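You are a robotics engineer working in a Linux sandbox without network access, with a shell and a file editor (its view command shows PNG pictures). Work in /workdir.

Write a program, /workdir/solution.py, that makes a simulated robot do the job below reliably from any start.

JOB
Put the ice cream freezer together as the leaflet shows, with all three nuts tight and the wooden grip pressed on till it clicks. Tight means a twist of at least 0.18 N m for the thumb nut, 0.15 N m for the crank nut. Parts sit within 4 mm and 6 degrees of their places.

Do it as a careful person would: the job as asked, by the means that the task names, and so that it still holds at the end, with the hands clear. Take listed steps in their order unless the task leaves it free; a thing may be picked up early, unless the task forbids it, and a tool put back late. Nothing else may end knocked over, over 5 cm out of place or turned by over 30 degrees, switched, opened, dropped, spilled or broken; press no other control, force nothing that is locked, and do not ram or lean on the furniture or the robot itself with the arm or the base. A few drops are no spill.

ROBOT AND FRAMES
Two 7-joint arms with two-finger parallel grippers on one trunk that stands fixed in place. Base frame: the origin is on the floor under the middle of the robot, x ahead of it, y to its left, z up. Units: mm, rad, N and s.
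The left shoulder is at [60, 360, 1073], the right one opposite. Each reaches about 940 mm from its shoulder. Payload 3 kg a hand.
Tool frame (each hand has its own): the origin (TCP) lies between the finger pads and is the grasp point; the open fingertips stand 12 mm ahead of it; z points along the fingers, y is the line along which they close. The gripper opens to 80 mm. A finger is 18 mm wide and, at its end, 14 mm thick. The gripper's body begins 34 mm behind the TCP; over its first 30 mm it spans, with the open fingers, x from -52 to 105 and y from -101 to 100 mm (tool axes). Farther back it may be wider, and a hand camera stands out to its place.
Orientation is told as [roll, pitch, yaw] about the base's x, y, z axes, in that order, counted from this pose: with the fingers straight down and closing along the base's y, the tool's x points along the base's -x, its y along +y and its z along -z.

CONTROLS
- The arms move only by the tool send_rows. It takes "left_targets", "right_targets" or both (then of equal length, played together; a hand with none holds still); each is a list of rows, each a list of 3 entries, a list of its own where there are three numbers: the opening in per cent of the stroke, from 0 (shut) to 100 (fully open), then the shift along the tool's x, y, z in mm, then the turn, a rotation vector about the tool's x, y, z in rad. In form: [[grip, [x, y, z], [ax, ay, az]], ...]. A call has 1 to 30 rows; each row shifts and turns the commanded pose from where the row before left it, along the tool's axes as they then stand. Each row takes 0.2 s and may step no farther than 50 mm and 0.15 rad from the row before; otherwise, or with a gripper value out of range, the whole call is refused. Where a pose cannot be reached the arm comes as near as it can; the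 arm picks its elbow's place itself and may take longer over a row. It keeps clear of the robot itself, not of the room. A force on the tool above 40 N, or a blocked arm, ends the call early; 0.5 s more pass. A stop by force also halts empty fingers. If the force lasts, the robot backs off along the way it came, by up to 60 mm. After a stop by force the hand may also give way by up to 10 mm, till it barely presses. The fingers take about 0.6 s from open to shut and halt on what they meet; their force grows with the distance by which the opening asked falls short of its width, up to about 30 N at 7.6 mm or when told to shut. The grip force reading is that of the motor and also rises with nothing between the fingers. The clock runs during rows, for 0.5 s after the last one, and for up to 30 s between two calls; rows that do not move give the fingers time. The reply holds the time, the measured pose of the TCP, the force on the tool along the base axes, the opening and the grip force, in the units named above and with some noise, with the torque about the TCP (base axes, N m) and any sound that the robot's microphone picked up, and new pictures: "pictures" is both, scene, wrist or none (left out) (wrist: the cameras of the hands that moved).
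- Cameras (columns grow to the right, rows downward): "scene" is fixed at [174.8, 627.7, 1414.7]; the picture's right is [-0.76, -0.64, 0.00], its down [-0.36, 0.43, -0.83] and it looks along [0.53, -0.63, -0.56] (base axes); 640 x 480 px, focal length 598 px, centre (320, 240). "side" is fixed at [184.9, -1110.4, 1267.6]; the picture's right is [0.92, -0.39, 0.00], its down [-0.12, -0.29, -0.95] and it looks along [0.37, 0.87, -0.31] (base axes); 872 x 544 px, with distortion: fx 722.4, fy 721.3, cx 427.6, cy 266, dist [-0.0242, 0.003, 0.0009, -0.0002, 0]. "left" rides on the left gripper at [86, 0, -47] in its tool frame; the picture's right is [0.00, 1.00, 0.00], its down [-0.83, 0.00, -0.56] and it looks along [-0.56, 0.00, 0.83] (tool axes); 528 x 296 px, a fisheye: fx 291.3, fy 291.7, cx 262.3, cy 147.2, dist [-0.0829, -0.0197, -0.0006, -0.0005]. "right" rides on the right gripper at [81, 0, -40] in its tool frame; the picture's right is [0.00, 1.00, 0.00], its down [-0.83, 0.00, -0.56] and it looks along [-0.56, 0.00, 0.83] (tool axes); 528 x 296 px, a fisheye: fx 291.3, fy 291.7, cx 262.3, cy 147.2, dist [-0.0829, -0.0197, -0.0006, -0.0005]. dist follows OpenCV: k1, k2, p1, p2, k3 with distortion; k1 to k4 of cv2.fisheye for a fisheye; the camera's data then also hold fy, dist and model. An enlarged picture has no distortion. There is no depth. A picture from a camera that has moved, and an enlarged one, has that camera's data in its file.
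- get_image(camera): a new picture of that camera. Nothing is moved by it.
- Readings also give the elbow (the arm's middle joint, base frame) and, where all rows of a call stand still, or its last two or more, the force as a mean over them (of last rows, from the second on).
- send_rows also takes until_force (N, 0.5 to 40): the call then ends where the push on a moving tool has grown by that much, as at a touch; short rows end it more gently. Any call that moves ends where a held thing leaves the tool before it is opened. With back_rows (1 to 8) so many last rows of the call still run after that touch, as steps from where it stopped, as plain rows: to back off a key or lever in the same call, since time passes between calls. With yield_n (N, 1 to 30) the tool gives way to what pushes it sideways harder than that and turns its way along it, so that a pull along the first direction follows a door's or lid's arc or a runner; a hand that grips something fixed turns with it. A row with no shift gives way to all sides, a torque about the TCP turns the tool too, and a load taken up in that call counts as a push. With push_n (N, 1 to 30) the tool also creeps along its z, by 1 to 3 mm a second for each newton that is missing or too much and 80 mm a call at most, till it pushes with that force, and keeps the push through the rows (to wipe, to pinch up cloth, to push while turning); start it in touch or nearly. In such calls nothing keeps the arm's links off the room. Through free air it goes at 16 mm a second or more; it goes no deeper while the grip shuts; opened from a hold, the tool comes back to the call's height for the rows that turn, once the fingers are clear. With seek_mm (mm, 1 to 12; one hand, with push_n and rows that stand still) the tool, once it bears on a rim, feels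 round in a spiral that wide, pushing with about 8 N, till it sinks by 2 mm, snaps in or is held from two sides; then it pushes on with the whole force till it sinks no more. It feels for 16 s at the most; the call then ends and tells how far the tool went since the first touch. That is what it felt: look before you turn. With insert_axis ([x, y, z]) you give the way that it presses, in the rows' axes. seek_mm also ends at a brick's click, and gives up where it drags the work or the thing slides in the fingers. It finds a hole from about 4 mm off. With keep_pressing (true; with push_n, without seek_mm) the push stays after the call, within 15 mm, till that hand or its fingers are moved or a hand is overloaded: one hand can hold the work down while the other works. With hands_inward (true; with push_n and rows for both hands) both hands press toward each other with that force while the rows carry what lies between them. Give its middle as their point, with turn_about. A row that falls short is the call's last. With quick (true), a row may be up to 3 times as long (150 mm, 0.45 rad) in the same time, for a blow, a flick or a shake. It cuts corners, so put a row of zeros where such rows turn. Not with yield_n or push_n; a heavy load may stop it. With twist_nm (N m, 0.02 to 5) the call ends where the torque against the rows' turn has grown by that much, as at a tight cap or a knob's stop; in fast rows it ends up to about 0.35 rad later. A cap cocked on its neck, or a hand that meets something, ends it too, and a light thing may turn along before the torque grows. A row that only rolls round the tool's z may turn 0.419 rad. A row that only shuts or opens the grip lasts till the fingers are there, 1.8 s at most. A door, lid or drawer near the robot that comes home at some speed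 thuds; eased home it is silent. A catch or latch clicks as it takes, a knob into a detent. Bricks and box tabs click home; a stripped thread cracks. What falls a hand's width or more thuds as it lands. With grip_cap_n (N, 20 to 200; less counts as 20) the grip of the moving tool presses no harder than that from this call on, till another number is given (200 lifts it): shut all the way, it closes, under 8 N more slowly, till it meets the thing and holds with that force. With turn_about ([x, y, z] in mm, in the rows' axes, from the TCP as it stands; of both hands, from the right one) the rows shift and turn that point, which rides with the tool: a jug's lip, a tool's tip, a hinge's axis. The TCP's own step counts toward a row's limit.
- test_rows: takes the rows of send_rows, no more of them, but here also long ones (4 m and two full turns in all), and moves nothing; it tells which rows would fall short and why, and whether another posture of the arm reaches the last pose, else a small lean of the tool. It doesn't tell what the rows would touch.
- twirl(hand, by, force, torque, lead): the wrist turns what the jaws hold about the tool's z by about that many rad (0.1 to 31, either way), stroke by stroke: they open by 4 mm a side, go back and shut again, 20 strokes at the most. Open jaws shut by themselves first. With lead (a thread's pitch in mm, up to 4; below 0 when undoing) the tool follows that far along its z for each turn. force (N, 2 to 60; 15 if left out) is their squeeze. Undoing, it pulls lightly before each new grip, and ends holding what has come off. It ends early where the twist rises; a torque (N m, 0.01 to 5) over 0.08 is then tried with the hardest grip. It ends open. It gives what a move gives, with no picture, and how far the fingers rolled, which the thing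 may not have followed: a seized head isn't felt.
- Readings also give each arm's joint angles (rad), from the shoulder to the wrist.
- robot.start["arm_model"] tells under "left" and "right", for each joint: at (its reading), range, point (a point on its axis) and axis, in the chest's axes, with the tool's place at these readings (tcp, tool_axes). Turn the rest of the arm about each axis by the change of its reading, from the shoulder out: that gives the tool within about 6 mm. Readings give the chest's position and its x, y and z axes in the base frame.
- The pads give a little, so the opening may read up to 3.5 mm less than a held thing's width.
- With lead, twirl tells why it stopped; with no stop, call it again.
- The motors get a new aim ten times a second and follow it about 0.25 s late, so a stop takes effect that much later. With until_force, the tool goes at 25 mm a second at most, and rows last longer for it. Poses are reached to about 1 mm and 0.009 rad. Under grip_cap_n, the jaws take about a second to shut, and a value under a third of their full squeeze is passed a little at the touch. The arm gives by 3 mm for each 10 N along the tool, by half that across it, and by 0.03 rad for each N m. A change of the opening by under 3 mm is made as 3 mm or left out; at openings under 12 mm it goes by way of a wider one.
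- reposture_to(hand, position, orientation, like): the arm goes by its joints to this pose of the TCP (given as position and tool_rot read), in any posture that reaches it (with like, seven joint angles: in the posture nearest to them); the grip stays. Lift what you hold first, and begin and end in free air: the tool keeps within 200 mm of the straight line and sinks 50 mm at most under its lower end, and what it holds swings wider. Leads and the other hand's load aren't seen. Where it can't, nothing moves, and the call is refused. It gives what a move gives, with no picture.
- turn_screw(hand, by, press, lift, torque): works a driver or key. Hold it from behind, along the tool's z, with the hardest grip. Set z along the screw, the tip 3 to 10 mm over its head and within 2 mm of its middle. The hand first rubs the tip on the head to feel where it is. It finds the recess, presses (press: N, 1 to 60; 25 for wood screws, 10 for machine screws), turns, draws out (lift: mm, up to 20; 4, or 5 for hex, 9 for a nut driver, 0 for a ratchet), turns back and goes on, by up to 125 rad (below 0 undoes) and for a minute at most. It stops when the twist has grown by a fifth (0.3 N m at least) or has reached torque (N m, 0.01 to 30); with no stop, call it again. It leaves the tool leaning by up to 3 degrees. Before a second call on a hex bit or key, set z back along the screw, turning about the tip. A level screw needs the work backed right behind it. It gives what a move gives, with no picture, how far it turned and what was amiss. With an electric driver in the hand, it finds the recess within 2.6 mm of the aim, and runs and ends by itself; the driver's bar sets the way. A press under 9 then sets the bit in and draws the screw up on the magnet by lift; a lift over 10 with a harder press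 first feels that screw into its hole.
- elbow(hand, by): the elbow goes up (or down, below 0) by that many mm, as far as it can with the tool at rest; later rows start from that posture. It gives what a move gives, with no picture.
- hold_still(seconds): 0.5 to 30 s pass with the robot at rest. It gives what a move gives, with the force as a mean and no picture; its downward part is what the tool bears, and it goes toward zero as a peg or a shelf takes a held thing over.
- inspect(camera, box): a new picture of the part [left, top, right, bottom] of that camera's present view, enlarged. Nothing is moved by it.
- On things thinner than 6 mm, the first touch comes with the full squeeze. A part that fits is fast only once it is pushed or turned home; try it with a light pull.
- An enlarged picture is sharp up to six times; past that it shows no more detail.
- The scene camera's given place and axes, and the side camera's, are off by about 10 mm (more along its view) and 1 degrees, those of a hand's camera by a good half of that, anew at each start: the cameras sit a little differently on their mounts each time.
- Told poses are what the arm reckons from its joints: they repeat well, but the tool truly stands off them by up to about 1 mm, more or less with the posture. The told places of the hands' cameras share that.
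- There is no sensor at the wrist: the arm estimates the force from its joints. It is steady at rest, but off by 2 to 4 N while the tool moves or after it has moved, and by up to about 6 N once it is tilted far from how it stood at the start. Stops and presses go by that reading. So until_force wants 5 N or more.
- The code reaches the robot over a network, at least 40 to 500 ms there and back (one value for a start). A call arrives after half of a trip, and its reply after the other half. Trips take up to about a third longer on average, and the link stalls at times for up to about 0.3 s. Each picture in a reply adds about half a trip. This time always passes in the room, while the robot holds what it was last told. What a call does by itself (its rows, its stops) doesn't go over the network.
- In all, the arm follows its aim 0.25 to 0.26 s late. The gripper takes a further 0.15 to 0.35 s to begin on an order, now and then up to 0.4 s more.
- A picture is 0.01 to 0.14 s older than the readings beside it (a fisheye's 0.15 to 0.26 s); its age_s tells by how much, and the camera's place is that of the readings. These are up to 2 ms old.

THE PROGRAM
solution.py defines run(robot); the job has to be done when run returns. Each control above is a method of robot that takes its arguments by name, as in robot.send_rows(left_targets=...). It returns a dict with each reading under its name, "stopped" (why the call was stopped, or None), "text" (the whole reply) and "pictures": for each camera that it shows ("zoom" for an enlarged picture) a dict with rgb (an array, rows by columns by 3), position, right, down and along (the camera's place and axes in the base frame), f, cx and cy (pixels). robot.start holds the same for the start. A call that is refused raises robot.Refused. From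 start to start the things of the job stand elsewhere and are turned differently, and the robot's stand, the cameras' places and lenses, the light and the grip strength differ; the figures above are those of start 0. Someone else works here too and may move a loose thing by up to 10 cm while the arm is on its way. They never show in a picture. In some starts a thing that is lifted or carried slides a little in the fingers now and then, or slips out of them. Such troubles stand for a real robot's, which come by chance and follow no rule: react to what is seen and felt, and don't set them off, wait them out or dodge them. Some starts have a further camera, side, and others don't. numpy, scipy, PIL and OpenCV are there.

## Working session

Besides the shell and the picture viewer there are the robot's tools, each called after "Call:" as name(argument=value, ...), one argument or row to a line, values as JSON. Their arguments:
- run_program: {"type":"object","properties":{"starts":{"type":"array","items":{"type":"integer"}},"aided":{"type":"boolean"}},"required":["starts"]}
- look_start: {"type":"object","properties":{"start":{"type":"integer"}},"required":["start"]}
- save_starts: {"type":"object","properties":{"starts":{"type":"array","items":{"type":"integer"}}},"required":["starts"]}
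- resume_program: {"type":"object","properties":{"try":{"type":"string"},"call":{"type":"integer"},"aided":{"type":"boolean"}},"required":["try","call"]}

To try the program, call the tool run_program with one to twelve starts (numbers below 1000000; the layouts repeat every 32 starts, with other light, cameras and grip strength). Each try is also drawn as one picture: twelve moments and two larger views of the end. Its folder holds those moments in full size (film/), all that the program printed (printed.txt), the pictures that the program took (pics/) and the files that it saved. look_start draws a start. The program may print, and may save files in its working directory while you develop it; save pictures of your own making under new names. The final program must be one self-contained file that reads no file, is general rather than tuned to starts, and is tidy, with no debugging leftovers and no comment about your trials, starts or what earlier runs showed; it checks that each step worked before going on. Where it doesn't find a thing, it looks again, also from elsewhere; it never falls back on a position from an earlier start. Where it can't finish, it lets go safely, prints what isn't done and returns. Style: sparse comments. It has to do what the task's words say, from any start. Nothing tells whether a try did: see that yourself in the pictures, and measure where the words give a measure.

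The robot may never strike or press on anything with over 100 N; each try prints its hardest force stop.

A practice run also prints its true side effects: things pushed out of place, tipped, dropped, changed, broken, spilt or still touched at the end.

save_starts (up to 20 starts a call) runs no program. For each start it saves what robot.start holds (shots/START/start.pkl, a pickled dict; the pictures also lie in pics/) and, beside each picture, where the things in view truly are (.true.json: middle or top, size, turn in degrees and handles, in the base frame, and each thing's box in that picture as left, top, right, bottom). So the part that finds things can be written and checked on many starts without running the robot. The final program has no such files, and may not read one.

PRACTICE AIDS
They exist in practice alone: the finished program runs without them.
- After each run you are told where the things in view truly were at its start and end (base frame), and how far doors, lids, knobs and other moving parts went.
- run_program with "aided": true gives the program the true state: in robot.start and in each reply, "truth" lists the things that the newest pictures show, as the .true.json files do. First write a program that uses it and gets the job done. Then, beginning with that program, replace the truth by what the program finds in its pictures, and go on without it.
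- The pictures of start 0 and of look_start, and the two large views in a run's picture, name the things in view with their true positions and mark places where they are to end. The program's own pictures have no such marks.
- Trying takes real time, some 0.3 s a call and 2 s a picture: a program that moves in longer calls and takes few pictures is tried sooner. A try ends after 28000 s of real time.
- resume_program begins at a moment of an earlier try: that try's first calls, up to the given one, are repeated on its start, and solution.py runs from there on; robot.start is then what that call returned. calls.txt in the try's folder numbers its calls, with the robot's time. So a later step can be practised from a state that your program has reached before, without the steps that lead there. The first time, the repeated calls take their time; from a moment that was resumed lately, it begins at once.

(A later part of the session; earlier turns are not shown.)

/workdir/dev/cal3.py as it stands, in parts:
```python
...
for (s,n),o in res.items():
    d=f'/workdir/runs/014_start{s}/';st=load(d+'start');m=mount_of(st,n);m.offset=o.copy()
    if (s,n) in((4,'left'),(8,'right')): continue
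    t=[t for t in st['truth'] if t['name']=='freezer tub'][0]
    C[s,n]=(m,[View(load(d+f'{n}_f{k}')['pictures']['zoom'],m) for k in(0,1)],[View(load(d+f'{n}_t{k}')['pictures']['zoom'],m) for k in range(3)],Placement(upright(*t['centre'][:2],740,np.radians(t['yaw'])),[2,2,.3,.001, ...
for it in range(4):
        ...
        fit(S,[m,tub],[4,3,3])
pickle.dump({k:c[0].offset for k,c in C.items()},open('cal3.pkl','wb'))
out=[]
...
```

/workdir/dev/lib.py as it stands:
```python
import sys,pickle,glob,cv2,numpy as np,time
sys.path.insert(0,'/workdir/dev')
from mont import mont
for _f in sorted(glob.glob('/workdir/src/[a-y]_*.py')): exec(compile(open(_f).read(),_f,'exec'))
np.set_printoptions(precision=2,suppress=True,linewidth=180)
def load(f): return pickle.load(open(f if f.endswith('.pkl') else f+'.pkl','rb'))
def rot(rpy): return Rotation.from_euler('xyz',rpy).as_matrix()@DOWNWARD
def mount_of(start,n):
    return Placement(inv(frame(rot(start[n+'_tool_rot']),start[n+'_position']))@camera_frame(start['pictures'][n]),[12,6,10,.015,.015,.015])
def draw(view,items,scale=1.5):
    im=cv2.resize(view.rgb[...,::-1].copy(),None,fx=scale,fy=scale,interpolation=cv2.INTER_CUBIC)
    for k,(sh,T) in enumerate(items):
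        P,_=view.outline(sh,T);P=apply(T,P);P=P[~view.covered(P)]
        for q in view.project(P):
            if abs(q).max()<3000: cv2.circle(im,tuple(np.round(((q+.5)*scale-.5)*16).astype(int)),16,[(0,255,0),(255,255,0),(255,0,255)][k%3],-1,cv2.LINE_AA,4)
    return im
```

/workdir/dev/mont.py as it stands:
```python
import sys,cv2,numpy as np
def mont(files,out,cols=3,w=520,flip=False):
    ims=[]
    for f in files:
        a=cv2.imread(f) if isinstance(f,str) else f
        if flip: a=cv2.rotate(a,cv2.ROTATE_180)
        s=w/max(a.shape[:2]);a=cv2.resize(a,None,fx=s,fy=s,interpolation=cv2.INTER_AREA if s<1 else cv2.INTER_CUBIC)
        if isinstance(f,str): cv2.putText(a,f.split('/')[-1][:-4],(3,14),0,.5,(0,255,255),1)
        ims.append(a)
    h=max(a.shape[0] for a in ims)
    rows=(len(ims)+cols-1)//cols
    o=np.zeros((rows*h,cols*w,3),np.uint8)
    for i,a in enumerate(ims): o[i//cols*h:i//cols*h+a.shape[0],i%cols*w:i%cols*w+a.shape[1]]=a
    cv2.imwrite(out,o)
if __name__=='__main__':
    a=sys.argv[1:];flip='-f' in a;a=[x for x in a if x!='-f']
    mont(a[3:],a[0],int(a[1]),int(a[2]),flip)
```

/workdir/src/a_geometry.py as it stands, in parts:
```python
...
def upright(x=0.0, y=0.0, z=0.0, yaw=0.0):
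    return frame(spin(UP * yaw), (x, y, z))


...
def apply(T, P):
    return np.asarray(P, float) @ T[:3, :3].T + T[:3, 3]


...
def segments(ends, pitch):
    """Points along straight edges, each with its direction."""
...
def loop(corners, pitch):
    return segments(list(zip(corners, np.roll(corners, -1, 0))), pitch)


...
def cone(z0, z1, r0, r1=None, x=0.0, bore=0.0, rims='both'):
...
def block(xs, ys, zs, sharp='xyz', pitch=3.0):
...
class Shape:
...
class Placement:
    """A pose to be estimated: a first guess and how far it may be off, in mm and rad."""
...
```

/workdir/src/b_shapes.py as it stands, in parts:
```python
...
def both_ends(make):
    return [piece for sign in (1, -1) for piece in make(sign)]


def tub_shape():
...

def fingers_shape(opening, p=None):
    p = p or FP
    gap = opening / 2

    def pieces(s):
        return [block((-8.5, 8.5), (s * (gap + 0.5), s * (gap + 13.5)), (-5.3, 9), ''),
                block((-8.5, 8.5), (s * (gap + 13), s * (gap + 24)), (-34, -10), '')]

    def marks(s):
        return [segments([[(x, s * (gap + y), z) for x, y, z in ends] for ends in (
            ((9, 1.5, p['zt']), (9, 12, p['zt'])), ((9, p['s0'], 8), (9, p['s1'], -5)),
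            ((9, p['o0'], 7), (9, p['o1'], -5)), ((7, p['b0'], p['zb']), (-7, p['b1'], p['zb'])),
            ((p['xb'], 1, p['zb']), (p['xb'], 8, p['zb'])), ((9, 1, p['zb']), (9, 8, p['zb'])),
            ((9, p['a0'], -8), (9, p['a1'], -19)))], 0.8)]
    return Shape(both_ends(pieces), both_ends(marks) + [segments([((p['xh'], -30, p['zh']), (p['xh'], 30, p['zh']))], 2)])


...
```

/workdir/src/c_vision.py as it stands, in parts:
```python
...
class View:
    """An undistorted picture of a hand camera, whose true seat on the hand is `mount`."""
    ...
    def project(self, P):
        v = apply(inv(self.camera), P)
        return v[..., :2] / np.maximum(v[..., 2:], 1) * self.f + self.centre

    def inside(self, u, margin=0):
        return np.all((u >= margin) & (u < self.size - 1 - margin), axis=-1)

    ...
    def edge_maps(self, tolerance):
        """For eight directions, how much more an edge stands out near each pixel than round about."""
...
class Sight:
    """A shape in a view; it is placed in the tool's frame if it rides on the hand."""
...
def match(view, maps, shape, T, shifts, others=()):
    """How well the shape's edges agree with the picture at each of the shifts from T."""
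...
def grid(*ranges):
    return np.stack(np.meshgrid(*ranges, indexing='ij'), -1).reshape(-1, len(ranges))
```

View /tmp/a.png

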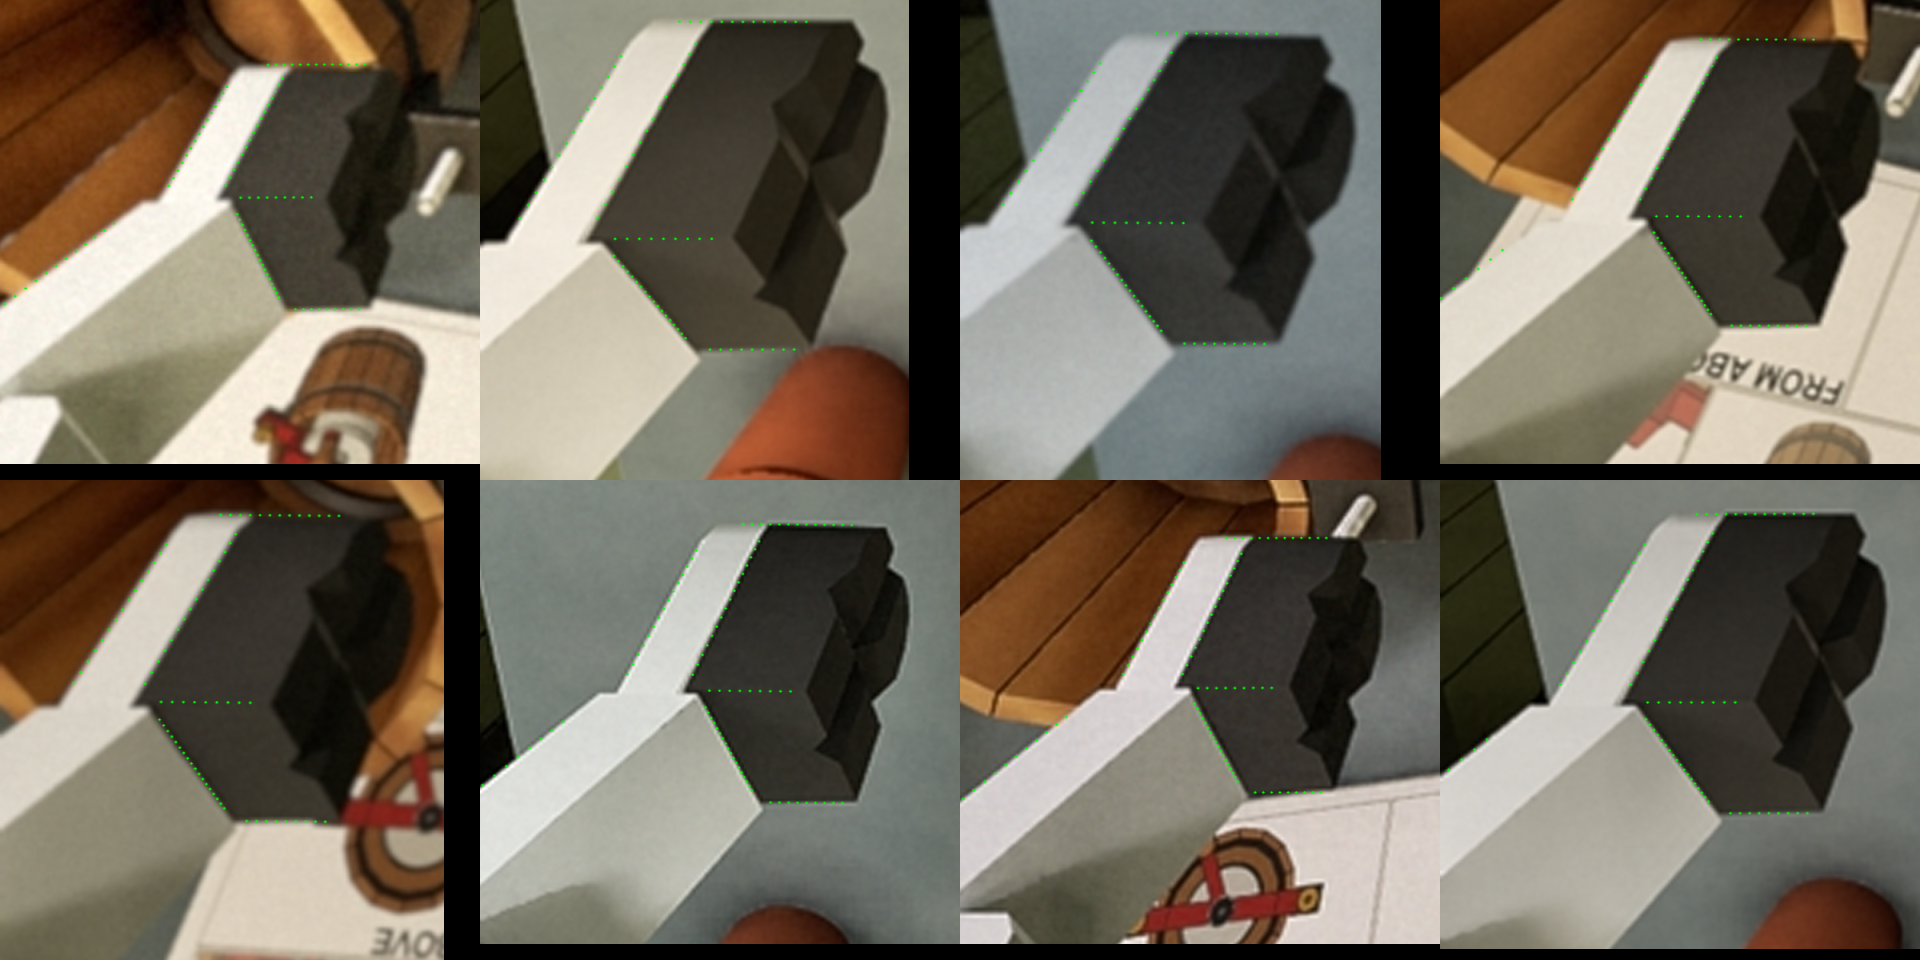

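```bash
cd /workdir; python3 - <<'EOF'
s=open('src/b_shapes.py').read()
i=s.index('def fingers_shape')
s=s[:i]+'''def fingers_shape(opening):
    gap = opening / 2
    lines = np.array([[(9, 1.5, 9.4), (9, 12, 9.4)], [(9, 9.43, 8), (9, 9.49, -5)], [(9, 14.45, 7), (9, 14.55, -5)],
                      [(7, 8.65, -5.85), (-7, 8.67, -5.85)], [(-8.68, 1, -5.85), (-8.68, 8, -5.85)],
                      [(9, 17.17, -8), (9, 24.66, -19)]]) + [0, gap, 0]
    solids = both_ends(lambda s: [block((-8.5, 8.5), (s * (gap + 0.5), s * (gap + 13.5)), (-5.3, 9), ''),
                                  block((-8.5, 8.5), (s * (gap + 13), s * (gap + 24)), (-34, -10), '')])
    palm = segments([((18, -30, -35.55), (18, 30, -35.55))], 2)
    return Shape(solids, [segments(lines * [1, s, 1], 0.8) for s in (1, -1)] + [palm])


'''
open('src/b_shapes.py','w').write(s)
EOF
cd dev; cat > cal4.py <<'EOF'
from lib import *
TUB=tub_shape();ref=pickle.load(open('cal3.pkl','rb'));F=fingers_shape(80.)
def err(m,o):
    r=Placement(m.guess,m.slack);r.offset=o;out=[]
    for P in ([0,0,0],[0,0,50],[0,0,150],[0,100,60]):
        v=apply(inv(r.T),P);d=m.T[:3,:3]@v;c=m.T[:3,3];out.append((c+d*(P[2]-c[2])/d[2]-P)[:2])
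    return np.concatenate(out)
E={k:[] for k in 'ab'}
for s in (1,4,8,11,14,20,23,28):
    d=f'/workdir/runs/014_start{s}/';st=load(d+'start');t=[t for t in st['truth'] if t['name']=='freezer tub'][0]
    for n in('left','right'):
        m=mount_of(st,n);vf=[View(load(d+f'{n}_f{k}')['pictures']['zoom'],m) for k in(0,1)]
        sh=grid(np.arange(-14,14.1,1),np.arange(-14,14.1,1),np.arange(-40,40.1,2))@m.guess[:3,:3].T
        pad=grid([9],[-47.5,-43,43,47.5],[-4,7]);shaft=grid([9],[-52,52],[-4,1,6]);sc=0
        for v in vf:
            sc=sc+match(v,v.edge_maps(2),F,v.tool,-sh@v.tool[:3,:3].T)
            def grey(P):
                u=np.round(v.project(apply(v.tool,P-sh[:,None]))).astype(int).clip(0,527);return np.log(v.soft.mean(2))[u[...,1],u[...,0]].mean(1)
            sc=sc+(grey(shaft)-grey(pad))
        m.offset[:3]=sh[sc.argmax()]
        S=[Sight(v,F,Placement(np.eye(4),np.zeros(6)),True) for v in vf];fit(S,[m],[6,4,3,2.5])
        a=m.offset.copy();ea=err(m,ref.get((s,n),a))
        v=View(load(d+f'{n}_s0')['pictures']['zoom'],m);v.covers=[(F,v.tool)]
        tub=Placement(upright(*t['centre'][:2],740,np.radians(t['yaw'])),[9,9,.5,.001,.001,.05])
        S.append(Sight(v,TUB,tub,trust=.1));fit(S[-1:],[tub],[8,5,3]);fit(S,[m,tub],[4,3,2.5]);eb=err(m,ref.get((s,n),a))
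        print(s,n,sc.max().round(2),np.array([x.agreement for x in S]),m.offset[:3],ea,eb,tub.offset[:2])
        if (s,n) in ref: E['a'].append(ea);E['b'].append(eb)
for k in E: print(k,np.sqrt(np.mean(np.square(E[k]),0)))
EOF
python3 cal4.py
```

```text
1 left 2.82 [0.95 0.98 0.86] [ -2.66  -1.75 -13.15] [ 0.09 -0.05 -0.98 -0.01 -3.04  0.06 -0.93 -0.01] [ 0.12 -0.18 -0.9   0.01 -2.84  0.39 -0.54  0.28] [6.87 1.42]
1 right 2.96 [1.   1.   0.89] [-2.7   0.03 10.61] [ 0.04  0.1   0.29  0.01  0.81 -0.15  0.13 -0.19] [ 0.04  0.1   0.22  0.01  0.6  -0.15  0.05 -0.18] [-0.4  -0.21]
4 left 2.96 [0.99 0.99 0.81] [6.38 0.93 0.25] [ 0.  0.  0.  0.  0.  0.  0. -0.] [-0.    0.1  -0.04  0.   -0.11 -0.19 -0.3  -0.19] [-1.41  0.44]
4 right 2.83 [0.97 0.98 0.83] [-5.84  4.25  5.78] [ 0.21  0.07 -0.87  0.02 -2.84 -0.06 -1.28 -0.15] [ 0.21  0.13 -0.79  0.03 -2.6  -0.15 -1.29 -0.24] [ 5.04 -0.3 ]
8 left 2.96 [0.99 0.99 0.9 ] [-2.51 -1.08  2.37] [ 0.11 -0.08  0.71 -0.01  1.98  0.12  1.06  0.09] [ 0.11 -0.09  0.7  -0.01  1.98  0.14  1.08  0.11] [-1.84  1.34]
8 right 2.84 [1.   1.   0.87] [-7.1  -3.15 11.7 ] [ 0. -0.  0. -0.  0. -0.  0. -0.] [-0.    0.03  0.03  0.01  0.09 -0.04 -0.03 -0.04] [-0.62  0.13]
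11 left 2.98 [0.99 0.99 0.84] [-5.33  2.84  3.41] [ 0.08 -0.13  0.31 -0.    0.83  0.25  0.64  0.22] [ 0.06  0.02  0.27  0.02  0.73  0.03  0.25 -0.  ] [-2.71  1.71]
11 right 2.87 [1.  1.  0.9] [-1.58 -5.19 -0.74] [ 0.01  0.21  0.08 -0.01  0.2  -0.47 -0.37 -0.49] [ 0.01  0.22  0.07 -0.01  0.18 -0.49 -0.39 -0.51] [-0.96 -2.39]
14 left 3.04 [1.   0.99 0.86] [ 3.89 -1.97 -5.03] [-0.14 -0.08 -0.29 -0.01 -0.69  0.13 -0.1   0.2 ] [-0.13 -0.09 -0.27 -0.01 -0.63  0.14 -0.07  0.2 ] [ 0.87 -0.09]
14 right 2.92 [1.   0.99 0.85] [-4.74 -0.77  4.54] [-0.09  0.06  0.82  0.01  2.59 -0.08  0.83 -0.04] [-0.11  0.05  0.8   0.01  2.53 -0.07  0.83 -0.02] [-3.27 -0.69]
20 left 2.93 [1.   0.98 0.91] [4.35 1.35 1.6 ] [ 0.17 -0.1   0.65  0.03  1.74  0.3   0.99  0.23] [ 0.17 -0.12  0.64  0.03  1.72  0.34  1.03  0.27] [-1.24 -1.52]
20 right 2.94 [0.99 0.99 0.85] [-5.38  4.35  7.43] [-0.16 -0.11  1.25 -0.01  3.94  0.19  1.76  0.32] [-0.21 -0.14  1.16 -0.03  3.72  0.19  1.73  0.35] [-5.24 -0.74]
23 left 3.01 [0.99 1.   0.86] [ 4.25 -2.52 -8.16] [-0.07 -0.02 -0.69  0.01 -1.91  0.08 -0.7   0.07] [-0.06 -0.03 -0.65  0.01 -1.82  0.11 -0.63  0.09] [ 1.38 -0.56]
23 right 2.98 [0.99 1.   0.9 ] [ 7.99  3.49 -3.82] [-0.05  0.08 -0.12 -0.01 -0.29 -0.2  -0.29 -0.16] [-0.04  0.13 -0.08 -0.02 -0.2  -0.32 -0.37 -0.29] [ 1.27 -0.68]
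28 left 2.98 [0.99 1.   0.83] [-0.23  0.52 -1.37] [ 0.02 -0.15  0.05  0.02  0.12  0.35  0.39  0.36] [ 0.01 -0.13  0.04  0.02  0.1   0.31  0.33  0.32] [0.55 1.43]
28 right 2.92 [1.   1.   0.89] [-2.04 -3.61  3.02] [ 0.1  -0.03  0.38 -0.01  1.04  0.03  0.45 -0.03] [ 0.1  -0.02  0.37 -0.01  1.01  0.02  0.42 -0.04] [-1.7  -0.17]
a [0.11 0.1  0.64 0.02 1.95 0.22 0.84 0.23]
b [0.12 0.12 0.6  0.02 1.84 0.25 0.8  0.25]
```

```bash
cd /workdir; python3 - <<'EOF'
s=open('src/b_shapes.py').read()
s=s.replace("    palm = segments([((18, -30, -35.55), (18, 30, -35.55))], 2)\n","").replace(" + [palm])",")")
open('src/b_shapes.py','w').write(s)
EOF
cd dev; cat > cal5.py <<'EOF'
from lib import *
TUB=tub_shape();F=fingers_shape(80.)
def err(m,o):
    r=Placement(m.guess,m.slack);r.offset=o;out=[]
    for P in ([0,0,0],[0,0,50],[0,0,150],[0,100,60]):
        v=apply(inv(r.T),P);d=m.T[:3,:3]@v;c=m.T[:3,3];out.append((c+d*(P[2]-c[2])/d[2]-P)[:2])
    return np.concatenate(out)
sets=[('t0','t1','t2','s0'),(),('s0',),('t0',),('t0','t1'),('t0','t2'),('s0','t2'),('t1','t2')];E={k:[] for k in sets};res={}
for s in (1,4,8,11,14,20,23,28):
    d=f'/workdir/runs/014_start{s}/';st=load(d+'start');t=[t for t in st['truth'] if t['name']=='freezer tub'][0]
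    for n in('left','right'):
        m=mount_of(st,n);m.slack[3:]=.008;vf=[View(load(d+f'{n}_f{k}')['pictures']['zoom'],m) for k in(0,1)]
        sh=grid(np.arange(-14,14.1,1),np.arange(-14,14.1,1),np.arange(-40,40.1,2))@m.guess[:3,:3].T
        pad=grid([9],[-47.5,-43,43,47.5],[-4,7]);shaft=grid([9],[-52,52],[-4,1,6]);sc=0
        for v in vf:
            sc=sc+match(v,v.edge_maps(2),F,v.tool,-sh@v.tool[:3,:3].T)
            def grey(P):
                u=np.round(v.project(apply(v.tool,P-sh[:,None]))).astype(int).clip(0,527);return np.log(v.soft.mean(2))[u[...,1],u[...,0]].mean(1)
            sc=sc+(grey(shaft)-grey(pad))
        m.offset[:3]=sh[sc.argmax()]
        S0=[Sight(v,F,Placement(np.eye(4),np.zeros(6)),True) for v in vf];fit(S0,[m],[6,4,3,2.5]);a=m.offset.copy()
        for k in sets:
            m.offset=a.copy()
            if k:
                V=[View(load(d+f'{n}_{x}')['pictures']['zoom'],m) for x in k]
                for v in V: v.covers=[(F,v.tool)]
                tub=Placement(upright(*t['centre'][:2],740,np.radians(t['yaw'])),[9,9,.5,.001,.001,.05])
                S=[Sight(v,TUB,tub,trust=.05) for v in V];fit(S0+S,[m,tub],[8,6,4,3,2.5])
            if k==sets[0]: ref=m.offset.copy();res[s,n]=ref;print(s,n,ref*[1,1,1,100,100,100],tub.offset[:3],np.array([x.agreement for x in S0+S]))
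            E[k].append(err(m,ref))
for k in E: print(k,np.sqrt(np.mean(np.square(E[k]),0)))
pickle.dump(res,open('cal5.pkl','wb'))
EOF
python3 cal5.py
```

```text
1 left [ -3.79  -0.77 -14.95  -0.33   0.72   0.56] [-0.07  0.83  0.26] [0.95 1.   0.88 0.86 0.85 0.79]
1 right [-2.56 -0.22 10.93 -0.26 -0.42 -0.2 ] [ 0.68  0.27 -0.15] [1.   1.   0.87 0.9  0.83 0.84]
4 left [ 6.8   0.56  1.19 -0.38 -1.76 -0.33] [ 1.25  0.67 -0.27] [0.99 0.99 0.85 0.86 0.86 0.82]
4 right [-6.55  3.73  4.36  0.55 -0.16  0.04] [0.44 0.1  0.16] [0.99 1.   0.87 0.88 0.87 0.85]
8 left [-1.87 -0.67  3.6   0.19 -1.49 -0.36] [ 1.19 -0.36  0.46] [0.99 0.99 0.85 0.89 0.86 0.86]
8 right [-7.05 -3.62 11.87  1.23 -0.09 -0.61] [-0.17  0.59  0.5 ] [1.   1.   0.86 0.83 0.85 0.85]
11 left [-4.97  3.17  4.14  0.96  0.02  0.04] [-0.38  0.52  0.35] [1.   0.99 0.84 0.83 0.81 0.85]
11 right [-1.62 -6.34 -0.59  0.48  0.02 -0.77] [-0.6   0.37 -0.09] [1.   1.   0.88 0.88 0.88 0.81]
14 left [ 3.68 -1.72 -5.51 -0.09 -0.17 -0.13] [-0.   -0.32  0.13] [1.   0.99 0.89 0.88 0.85 0.86]
14 right [-4.01 -0.99  5.97  0.44 -1.15  1.03] [0.57 0.01 0.07] [0.99 1.   0.88 0.88 0.86 0.83]
20 left [ 4.9   1.84  2.8   0.46 -1.84  0.82] [ 1.69 -2.08  0.28] [0.99 0.97 0.75 0.82 0.87 0.8 ]
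20 right [-4.44  4.77  9.55 -0.28 -0.23  0.37] [ 0.42 -0.33  0.22] [1.   1.   0.87 0.89 0.85 0.89]
23 left [ 3.66 -2.3  -9.35  0.56 -0.57 -0.53] [-1.58 -0.67 -0.12] [1.   1.   0.87 0.89 0.86 0.86]
23 right [ 7.93  2.73 -3.97  0.77  0.38 -0.08] [0.65 0.66 0.46] [1.   1.   0.89 0.87 0.89 0.85]
28 left [-0.19  1.2  -1.27 -0.25  0.49  1.48] [ 1.01 -0.19  0.37] [0.99 1.   0.86 0.88 0.84 0.85]
28 right [-1.69 -3.67  3.74 -0.02  0.    0.24] [-0.19  0.05 -0.15] [1.   1.   0.89 0.9  0.86 0.86]
('t0', 't1', 't2', 's0') [0. 0. 0. 0. 0. 0. 0. 0.]
() [0.01 0.09 0.26 0.02 0.75 0.23 0.36 0.24]
('s0',) [0.01 0.09 0.25 0.02 0.74 0.23 0.35 0.24]
('t0',) [0.01 0.09 0.22 0.02 0.63 0.23 0.32 0.24]
('t0', 't1') [0.01 0.03 0.04 0.01 0.13 0.07 0.08 0.07]
('t0', 't2') [0.   0.02 0.01 0.01 0.02 0.03 0.07 0.03]
('s0', 't2') [0.01 0.03 0.06 0.02 0.17 0.09 0.1  0.1 ]
('t1', 't2') [0.01 0.03 0.03 0.02 0.08 0.06 0.08 0.06]
```

```bash
cd /workdir; python3 - <<'EOF'
s=open('src/b_shapes.py').read()
i=s.index('def fingers_shape')
s=s[:i]+'''def can_shape():
    return Shape([cone(0, 118, 41, bore=39)])


def dasher_shape():
    cross = both_ends(lambda s: [block((28 * s, 36 * s), (-2.45, 2.45), (0, 99.5), pitch=6),
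                                 block((-2.45, 2.45), (28 * s, 36 * s), (0, 99.5), pitch=6)])
    for z in (7, 53, 97):
        cross += [block((-29, 29), (-2, 2), (z - 2.5, z + 2.5), 'x', 6),
                  block((-2, 2), (-29, 29), (z - 2.5, z + 2.5), 'y', 6)]
    return Shape([cone(0, 155, 5.9, rims='top'), block((-4.1, 4.1), (-4.1, 4.1), (155, 165.5), pitch=1.5),
                  cone(165.5, 180.5, 2.95, rims='none'), cone(180.5, 182, 2.95, 1.9, rims='top')] + cross)


def lid_shape():
    return Shape([cone(0, 8, 45, bore=6.8, rims='foot'), cone(8, 11, 45, 44, bore=6.8, rims='top'),
                  cone(11, 28, 15, bore=6.8)])


def bridge_shape():
    side = [(94.5, 0), (55.3, 0), (55.3, 25.5), (9.5, 25.5)], [(94.5, 6.7), (63.5, 6.7), (63.5, 32.7), (9.5, 32.7)]
    lines = [[(x * s, y, z) for x, z in pair] for path in side for pair in zip(path, path[1:])
             for s in (1, -1) for y in (11.65, -11.65)]
    lines += [[(x * s, y, z) for y in (11.65, -11.65)] for path in side for x, z in path[1:3] for s in (1, -1)]
    width = (-11.65, 11.65)
    ends = both_ends(lambda s: [block((14 * s, 63.5 * s), width, (25.5, 32.7), ''),
                                block((55.3 * s, 63.5 * s), width, (0, 32), ''),
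                                block((56 * s, 97 * s), width, (0, 6.7), ''), cone(0, 6.7, 14, x=102 * s, bore=3.2)])
    return Shape([cone(25, 41.8, 15.05, bore=6.6)] + ends, [segments(lines, 3)])


def crank_shape():
    hole = loop([(4.05 * a, 4.05 * b, 11.9) for a, b in ((1, 1), (-1, 1), (-1, -1), (1, -1))], 1.3)
    return Shape([cone(0, 11.9, 14), block((9, 73), (-8.05, 8.05), (0, 10.9), 'x'), cone(0, 11.9, 12, x=80),
                  cone(11.9, 37, 3.95, x=80, rims='none'), cone(37, 37.9, 3.95, 2.9, x=80, rims='top')], [hole])


def nut_shape(collar, neck, radius, top):
    return Shape([cone(0, neck, collar, bore=3.25, rims='foot'), cone(neck, 15, radius, bore=3.25, rims='foot'),
                  cone(15, 16, radius, top, bore=3.25, rims='top')])


def grip_shape():
    return Shape([cone(0, 26, 11, 13.35, rims='foot'), cone(26, 36, 13.35, 13.55, rims='none'),
                  cone(36, 42, 13.55, 11, rims='top')])


'''+s[i:]
open('src/b_shapes.py','w').write(s)
EOF
cd dev; cat > col1.py <<'EOF'
from lib import *
cal=pickle.load(open('cal5.pkl','rb'));F=fingers_shape(80.)
SH={'freezer tub':tub_shape(),'cream can':can_shape(),'dasher':dasher_shape(),'can lid':lid_shape(),'bridge':bridge_shape(),'crank arm':crank_shape(),'thumb nut':nut_shape(8,5.8,12.9,12.05),'crank nut':nut_shape(9.2,5.1,14.4,14),'wooden grip':grip_shape()}
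def truth_T(t):
    a=np.radians(t['yaw']);T=upright(*t['centre'][:2],t['foot_top_z'][0],a)
    return T@upright(-39) if t['name']=='crank arm' else T
def all_truth(s):
    import json
    R={}
    for f in glob.glob(f'/workdir/shots/{s}/pics/*.true.json'):
        j=json.load(open(f));j=j if isinstance(j,list) else j['things']
        for t in j: R[t['name'],tuple(t['centre'])]=t
    return list(R.values())
if __name__=='__main__':
  rows={};out=[]
  for s in (1,4,8,11,14,20,23,28):
    d=f'/workdir/runs/014_start{s}/';st=load(d+'start');TR=all_truth(s)
    for n in('left','right'):
        m=mount_of(st,n);m.offset=cal[s,n];v=View(load(d+f'{n}_s0')['pictures']['zoom'],m);v.covers=[(F,v.tool)]
        u=v.project(grid(np.arange(560,940,10),np.arange(-500,500,10),[740]));u=np.round(u[v.inside(u)]).astype(int)
        lg=2*np.log(v.soft);tc=np.median(lg[u[:,1],u[:,0]],0);it=[]
        for t in TR:
            sh=SH[t['name']];T=truth_T(t)
            if (t['centre'][1]>60)!=(n=='left') and t['name']!='freezer tub': continue
            p=Placement(T,[2,2,.01,0,0,.03]);S=Sight(v,sh,p);fit([S],[p],[3,2.5]);it.append((sh,p.T))
            P=sh.skin*[.9,.9,.95];P=apply(p.T,P);u=v.project(P);u=np.round(u[v.inside(u)]).astype(int);c=np.median(lg[u[:,1],u[:,0]]-tc,0)
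            rows.setdefault(t['name'],[]).append([c.mean(),c[0]-c[1],c[1]-c[2],S.agreement,*p.offset[:2]])
        if s in(1,11): out.append(draw(v,it,2))
  for k,r in rows.items(): r=np.array(r);print(k,'min',r.min(0),'max',r.max(0))
  mont(out,'/tmp/a.png',2,1000)
EOF
python3 col1.py; python3 mont.py /tmp/m1.png 2 1056 ../runs/014_start11/left_f0.png ../runs/014_start14/left_f0.png
```

```text
freezer tub min [-0.78  0.31  0.33  0.8  -1.67 -2.93] max [-0.46  0.47  0.56  0.9   1.58  1.31]
cream can min [-0.27 -0.05 -0.02  0.74 -0.95 -1.11] max [-0.04  0.02  0.02  0.97  1.4   0.8 ]
dasher min [-0.18  0.04  0.03  0.79 -1.05 -1.78] max [0.3  0.12 0.09 0.94 1.41 0.67]
can lid min [ 0.44 -0.01 -0.    0.76 -1.49 -2.45] max [0.63 0.06 0.11 0.89 2.38 1.28]
bridge min [-0.87  0.93  0.1   0.86 -1.6  -1.61] max [-0.58  1.11  0.19  0.96  2.27  0.81]
crank arm min [-0.69  0.86  0.11  0.86 -0.76 -0.58] max [-0.41  1.02  0.17  0.93  1.4   0.8 ]
thumb nut min [-0.39  0.07  0.57  0.9  -1.34 -0.45] max [0.33 0.25 0.94 1.   1.49 0.83]
crank nut min [-1.47  0.    0.01  0.88 -1.18 -0.61] max [-1.05  0.06  0.13  1.    1.89  0.93]
wooden grip min [-0.56  0.24  0.31  0.68 -1.09 -1.9 ] max [0.01 0.39 0.49 0.98 1.43 0.09]
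```

View /tmp/a.png

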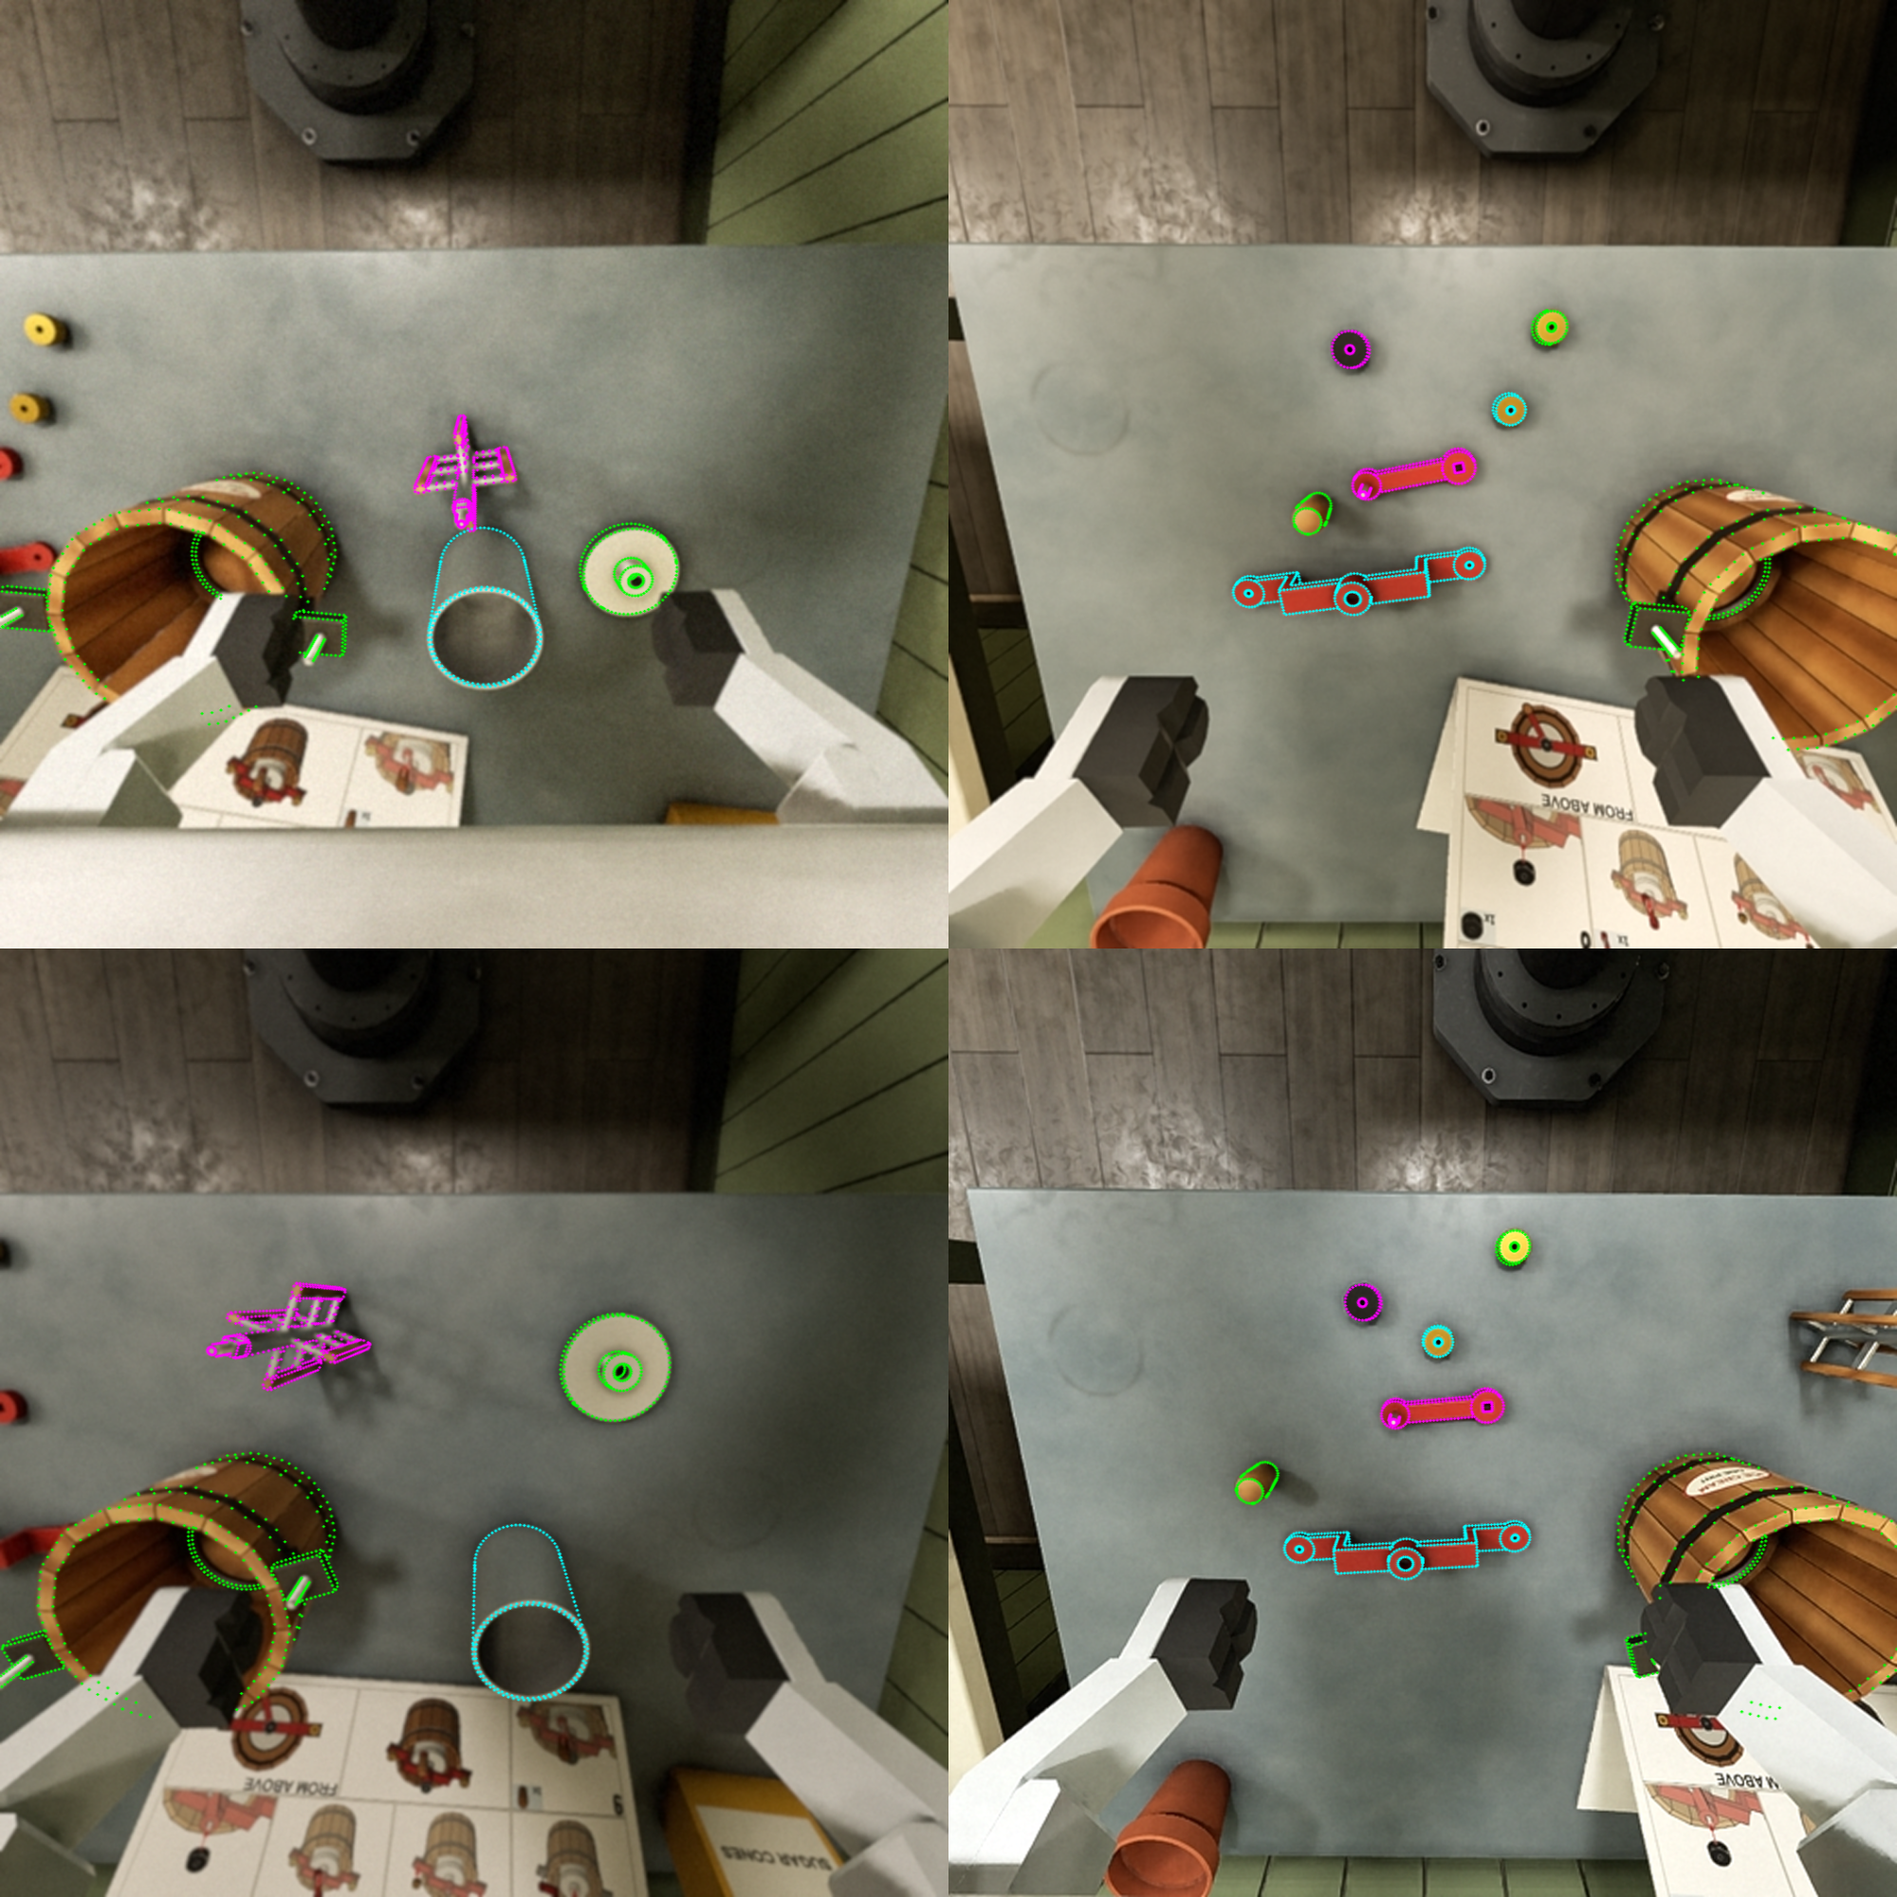

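View /tmp/m1.png

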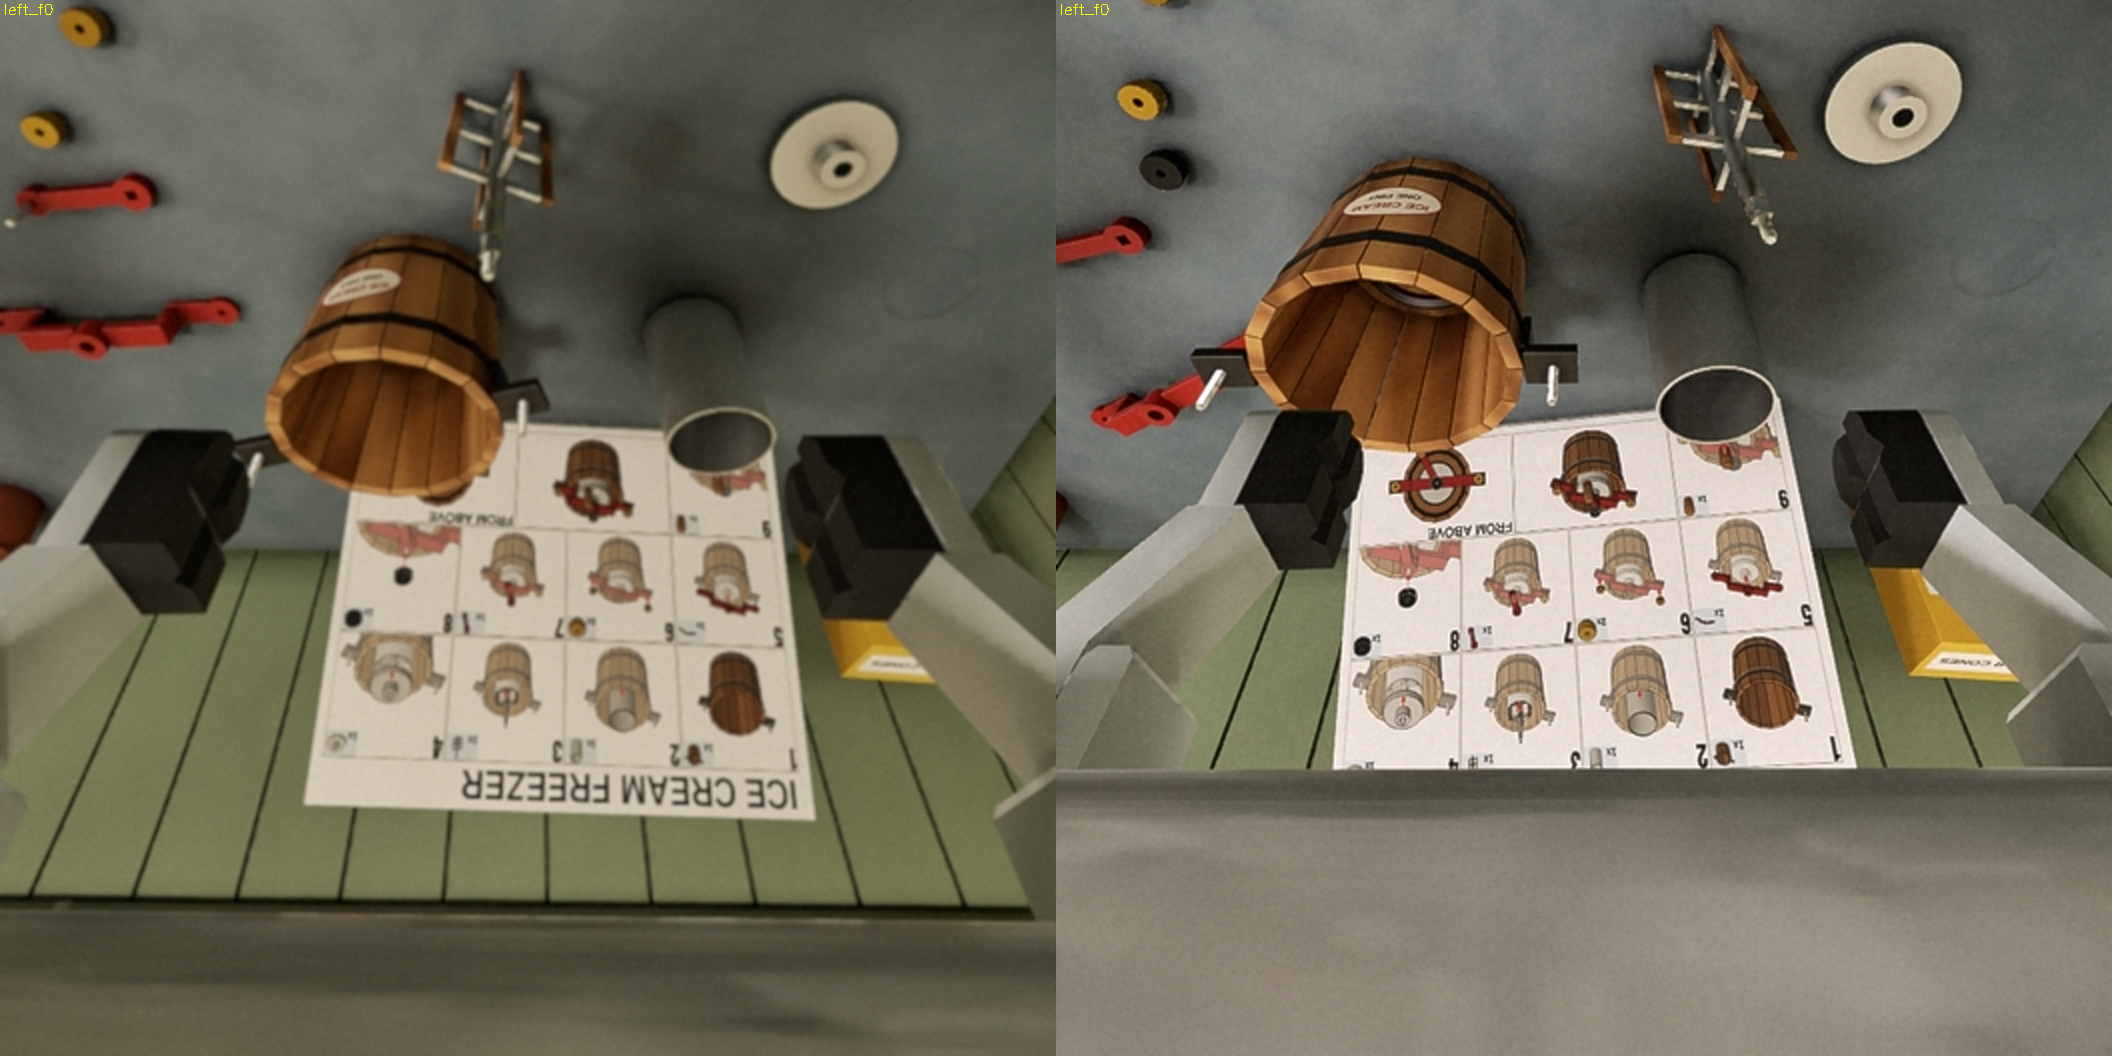

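```bash
cd /workdir/dev; cat > leaf1.py <<'EOF'
from dimfit import *
from col1 import *
s=11;d=f'/workdir/runs/014_start{s}/';st=load(d+'start');V=[]
for n in('left','right'):
    m=mount_of(st,n);m.offset=cal[s,n]
    V+=[View(load(d+f'{n}_{k}')['pictures']['zoom'],m) for k in('f0','f1','s0','t0','t1','t2')]
def bp(v,u,z):
    c=v.camera;r=c[:3,:3]@np.r_[(np.array(u)/2-.25-v.centre)/v.f,1];return c[:3,3]+r*(z-c[2,3])/r[2]
a=bp(V[2],[192*1.035,(1704-966)*1.035],740);b=bp(V[2],[628*1.035,(1727-966)*1.035],740);print(a,b,norm(a-b))
for z in (990,1006,1020): print(z,bp(V[0],[304,804],z),bp(V[0],[815,820],z))
EOF
python3 leaf1.py
```

```text
[943.02 -67.75 740.  ] [963.17 338.86 740.  ] 407.11159042644334
990 [1200.78  -74.72  990.  ] [1232.99  388.32  990.  ]
1006 [1126.59  -54.92 1006.  ] [1155.64  362.69 1006.  ]
1020 [1061.68  -37.59 1020.  ] [1087.96  340.26 1020.  ]
```

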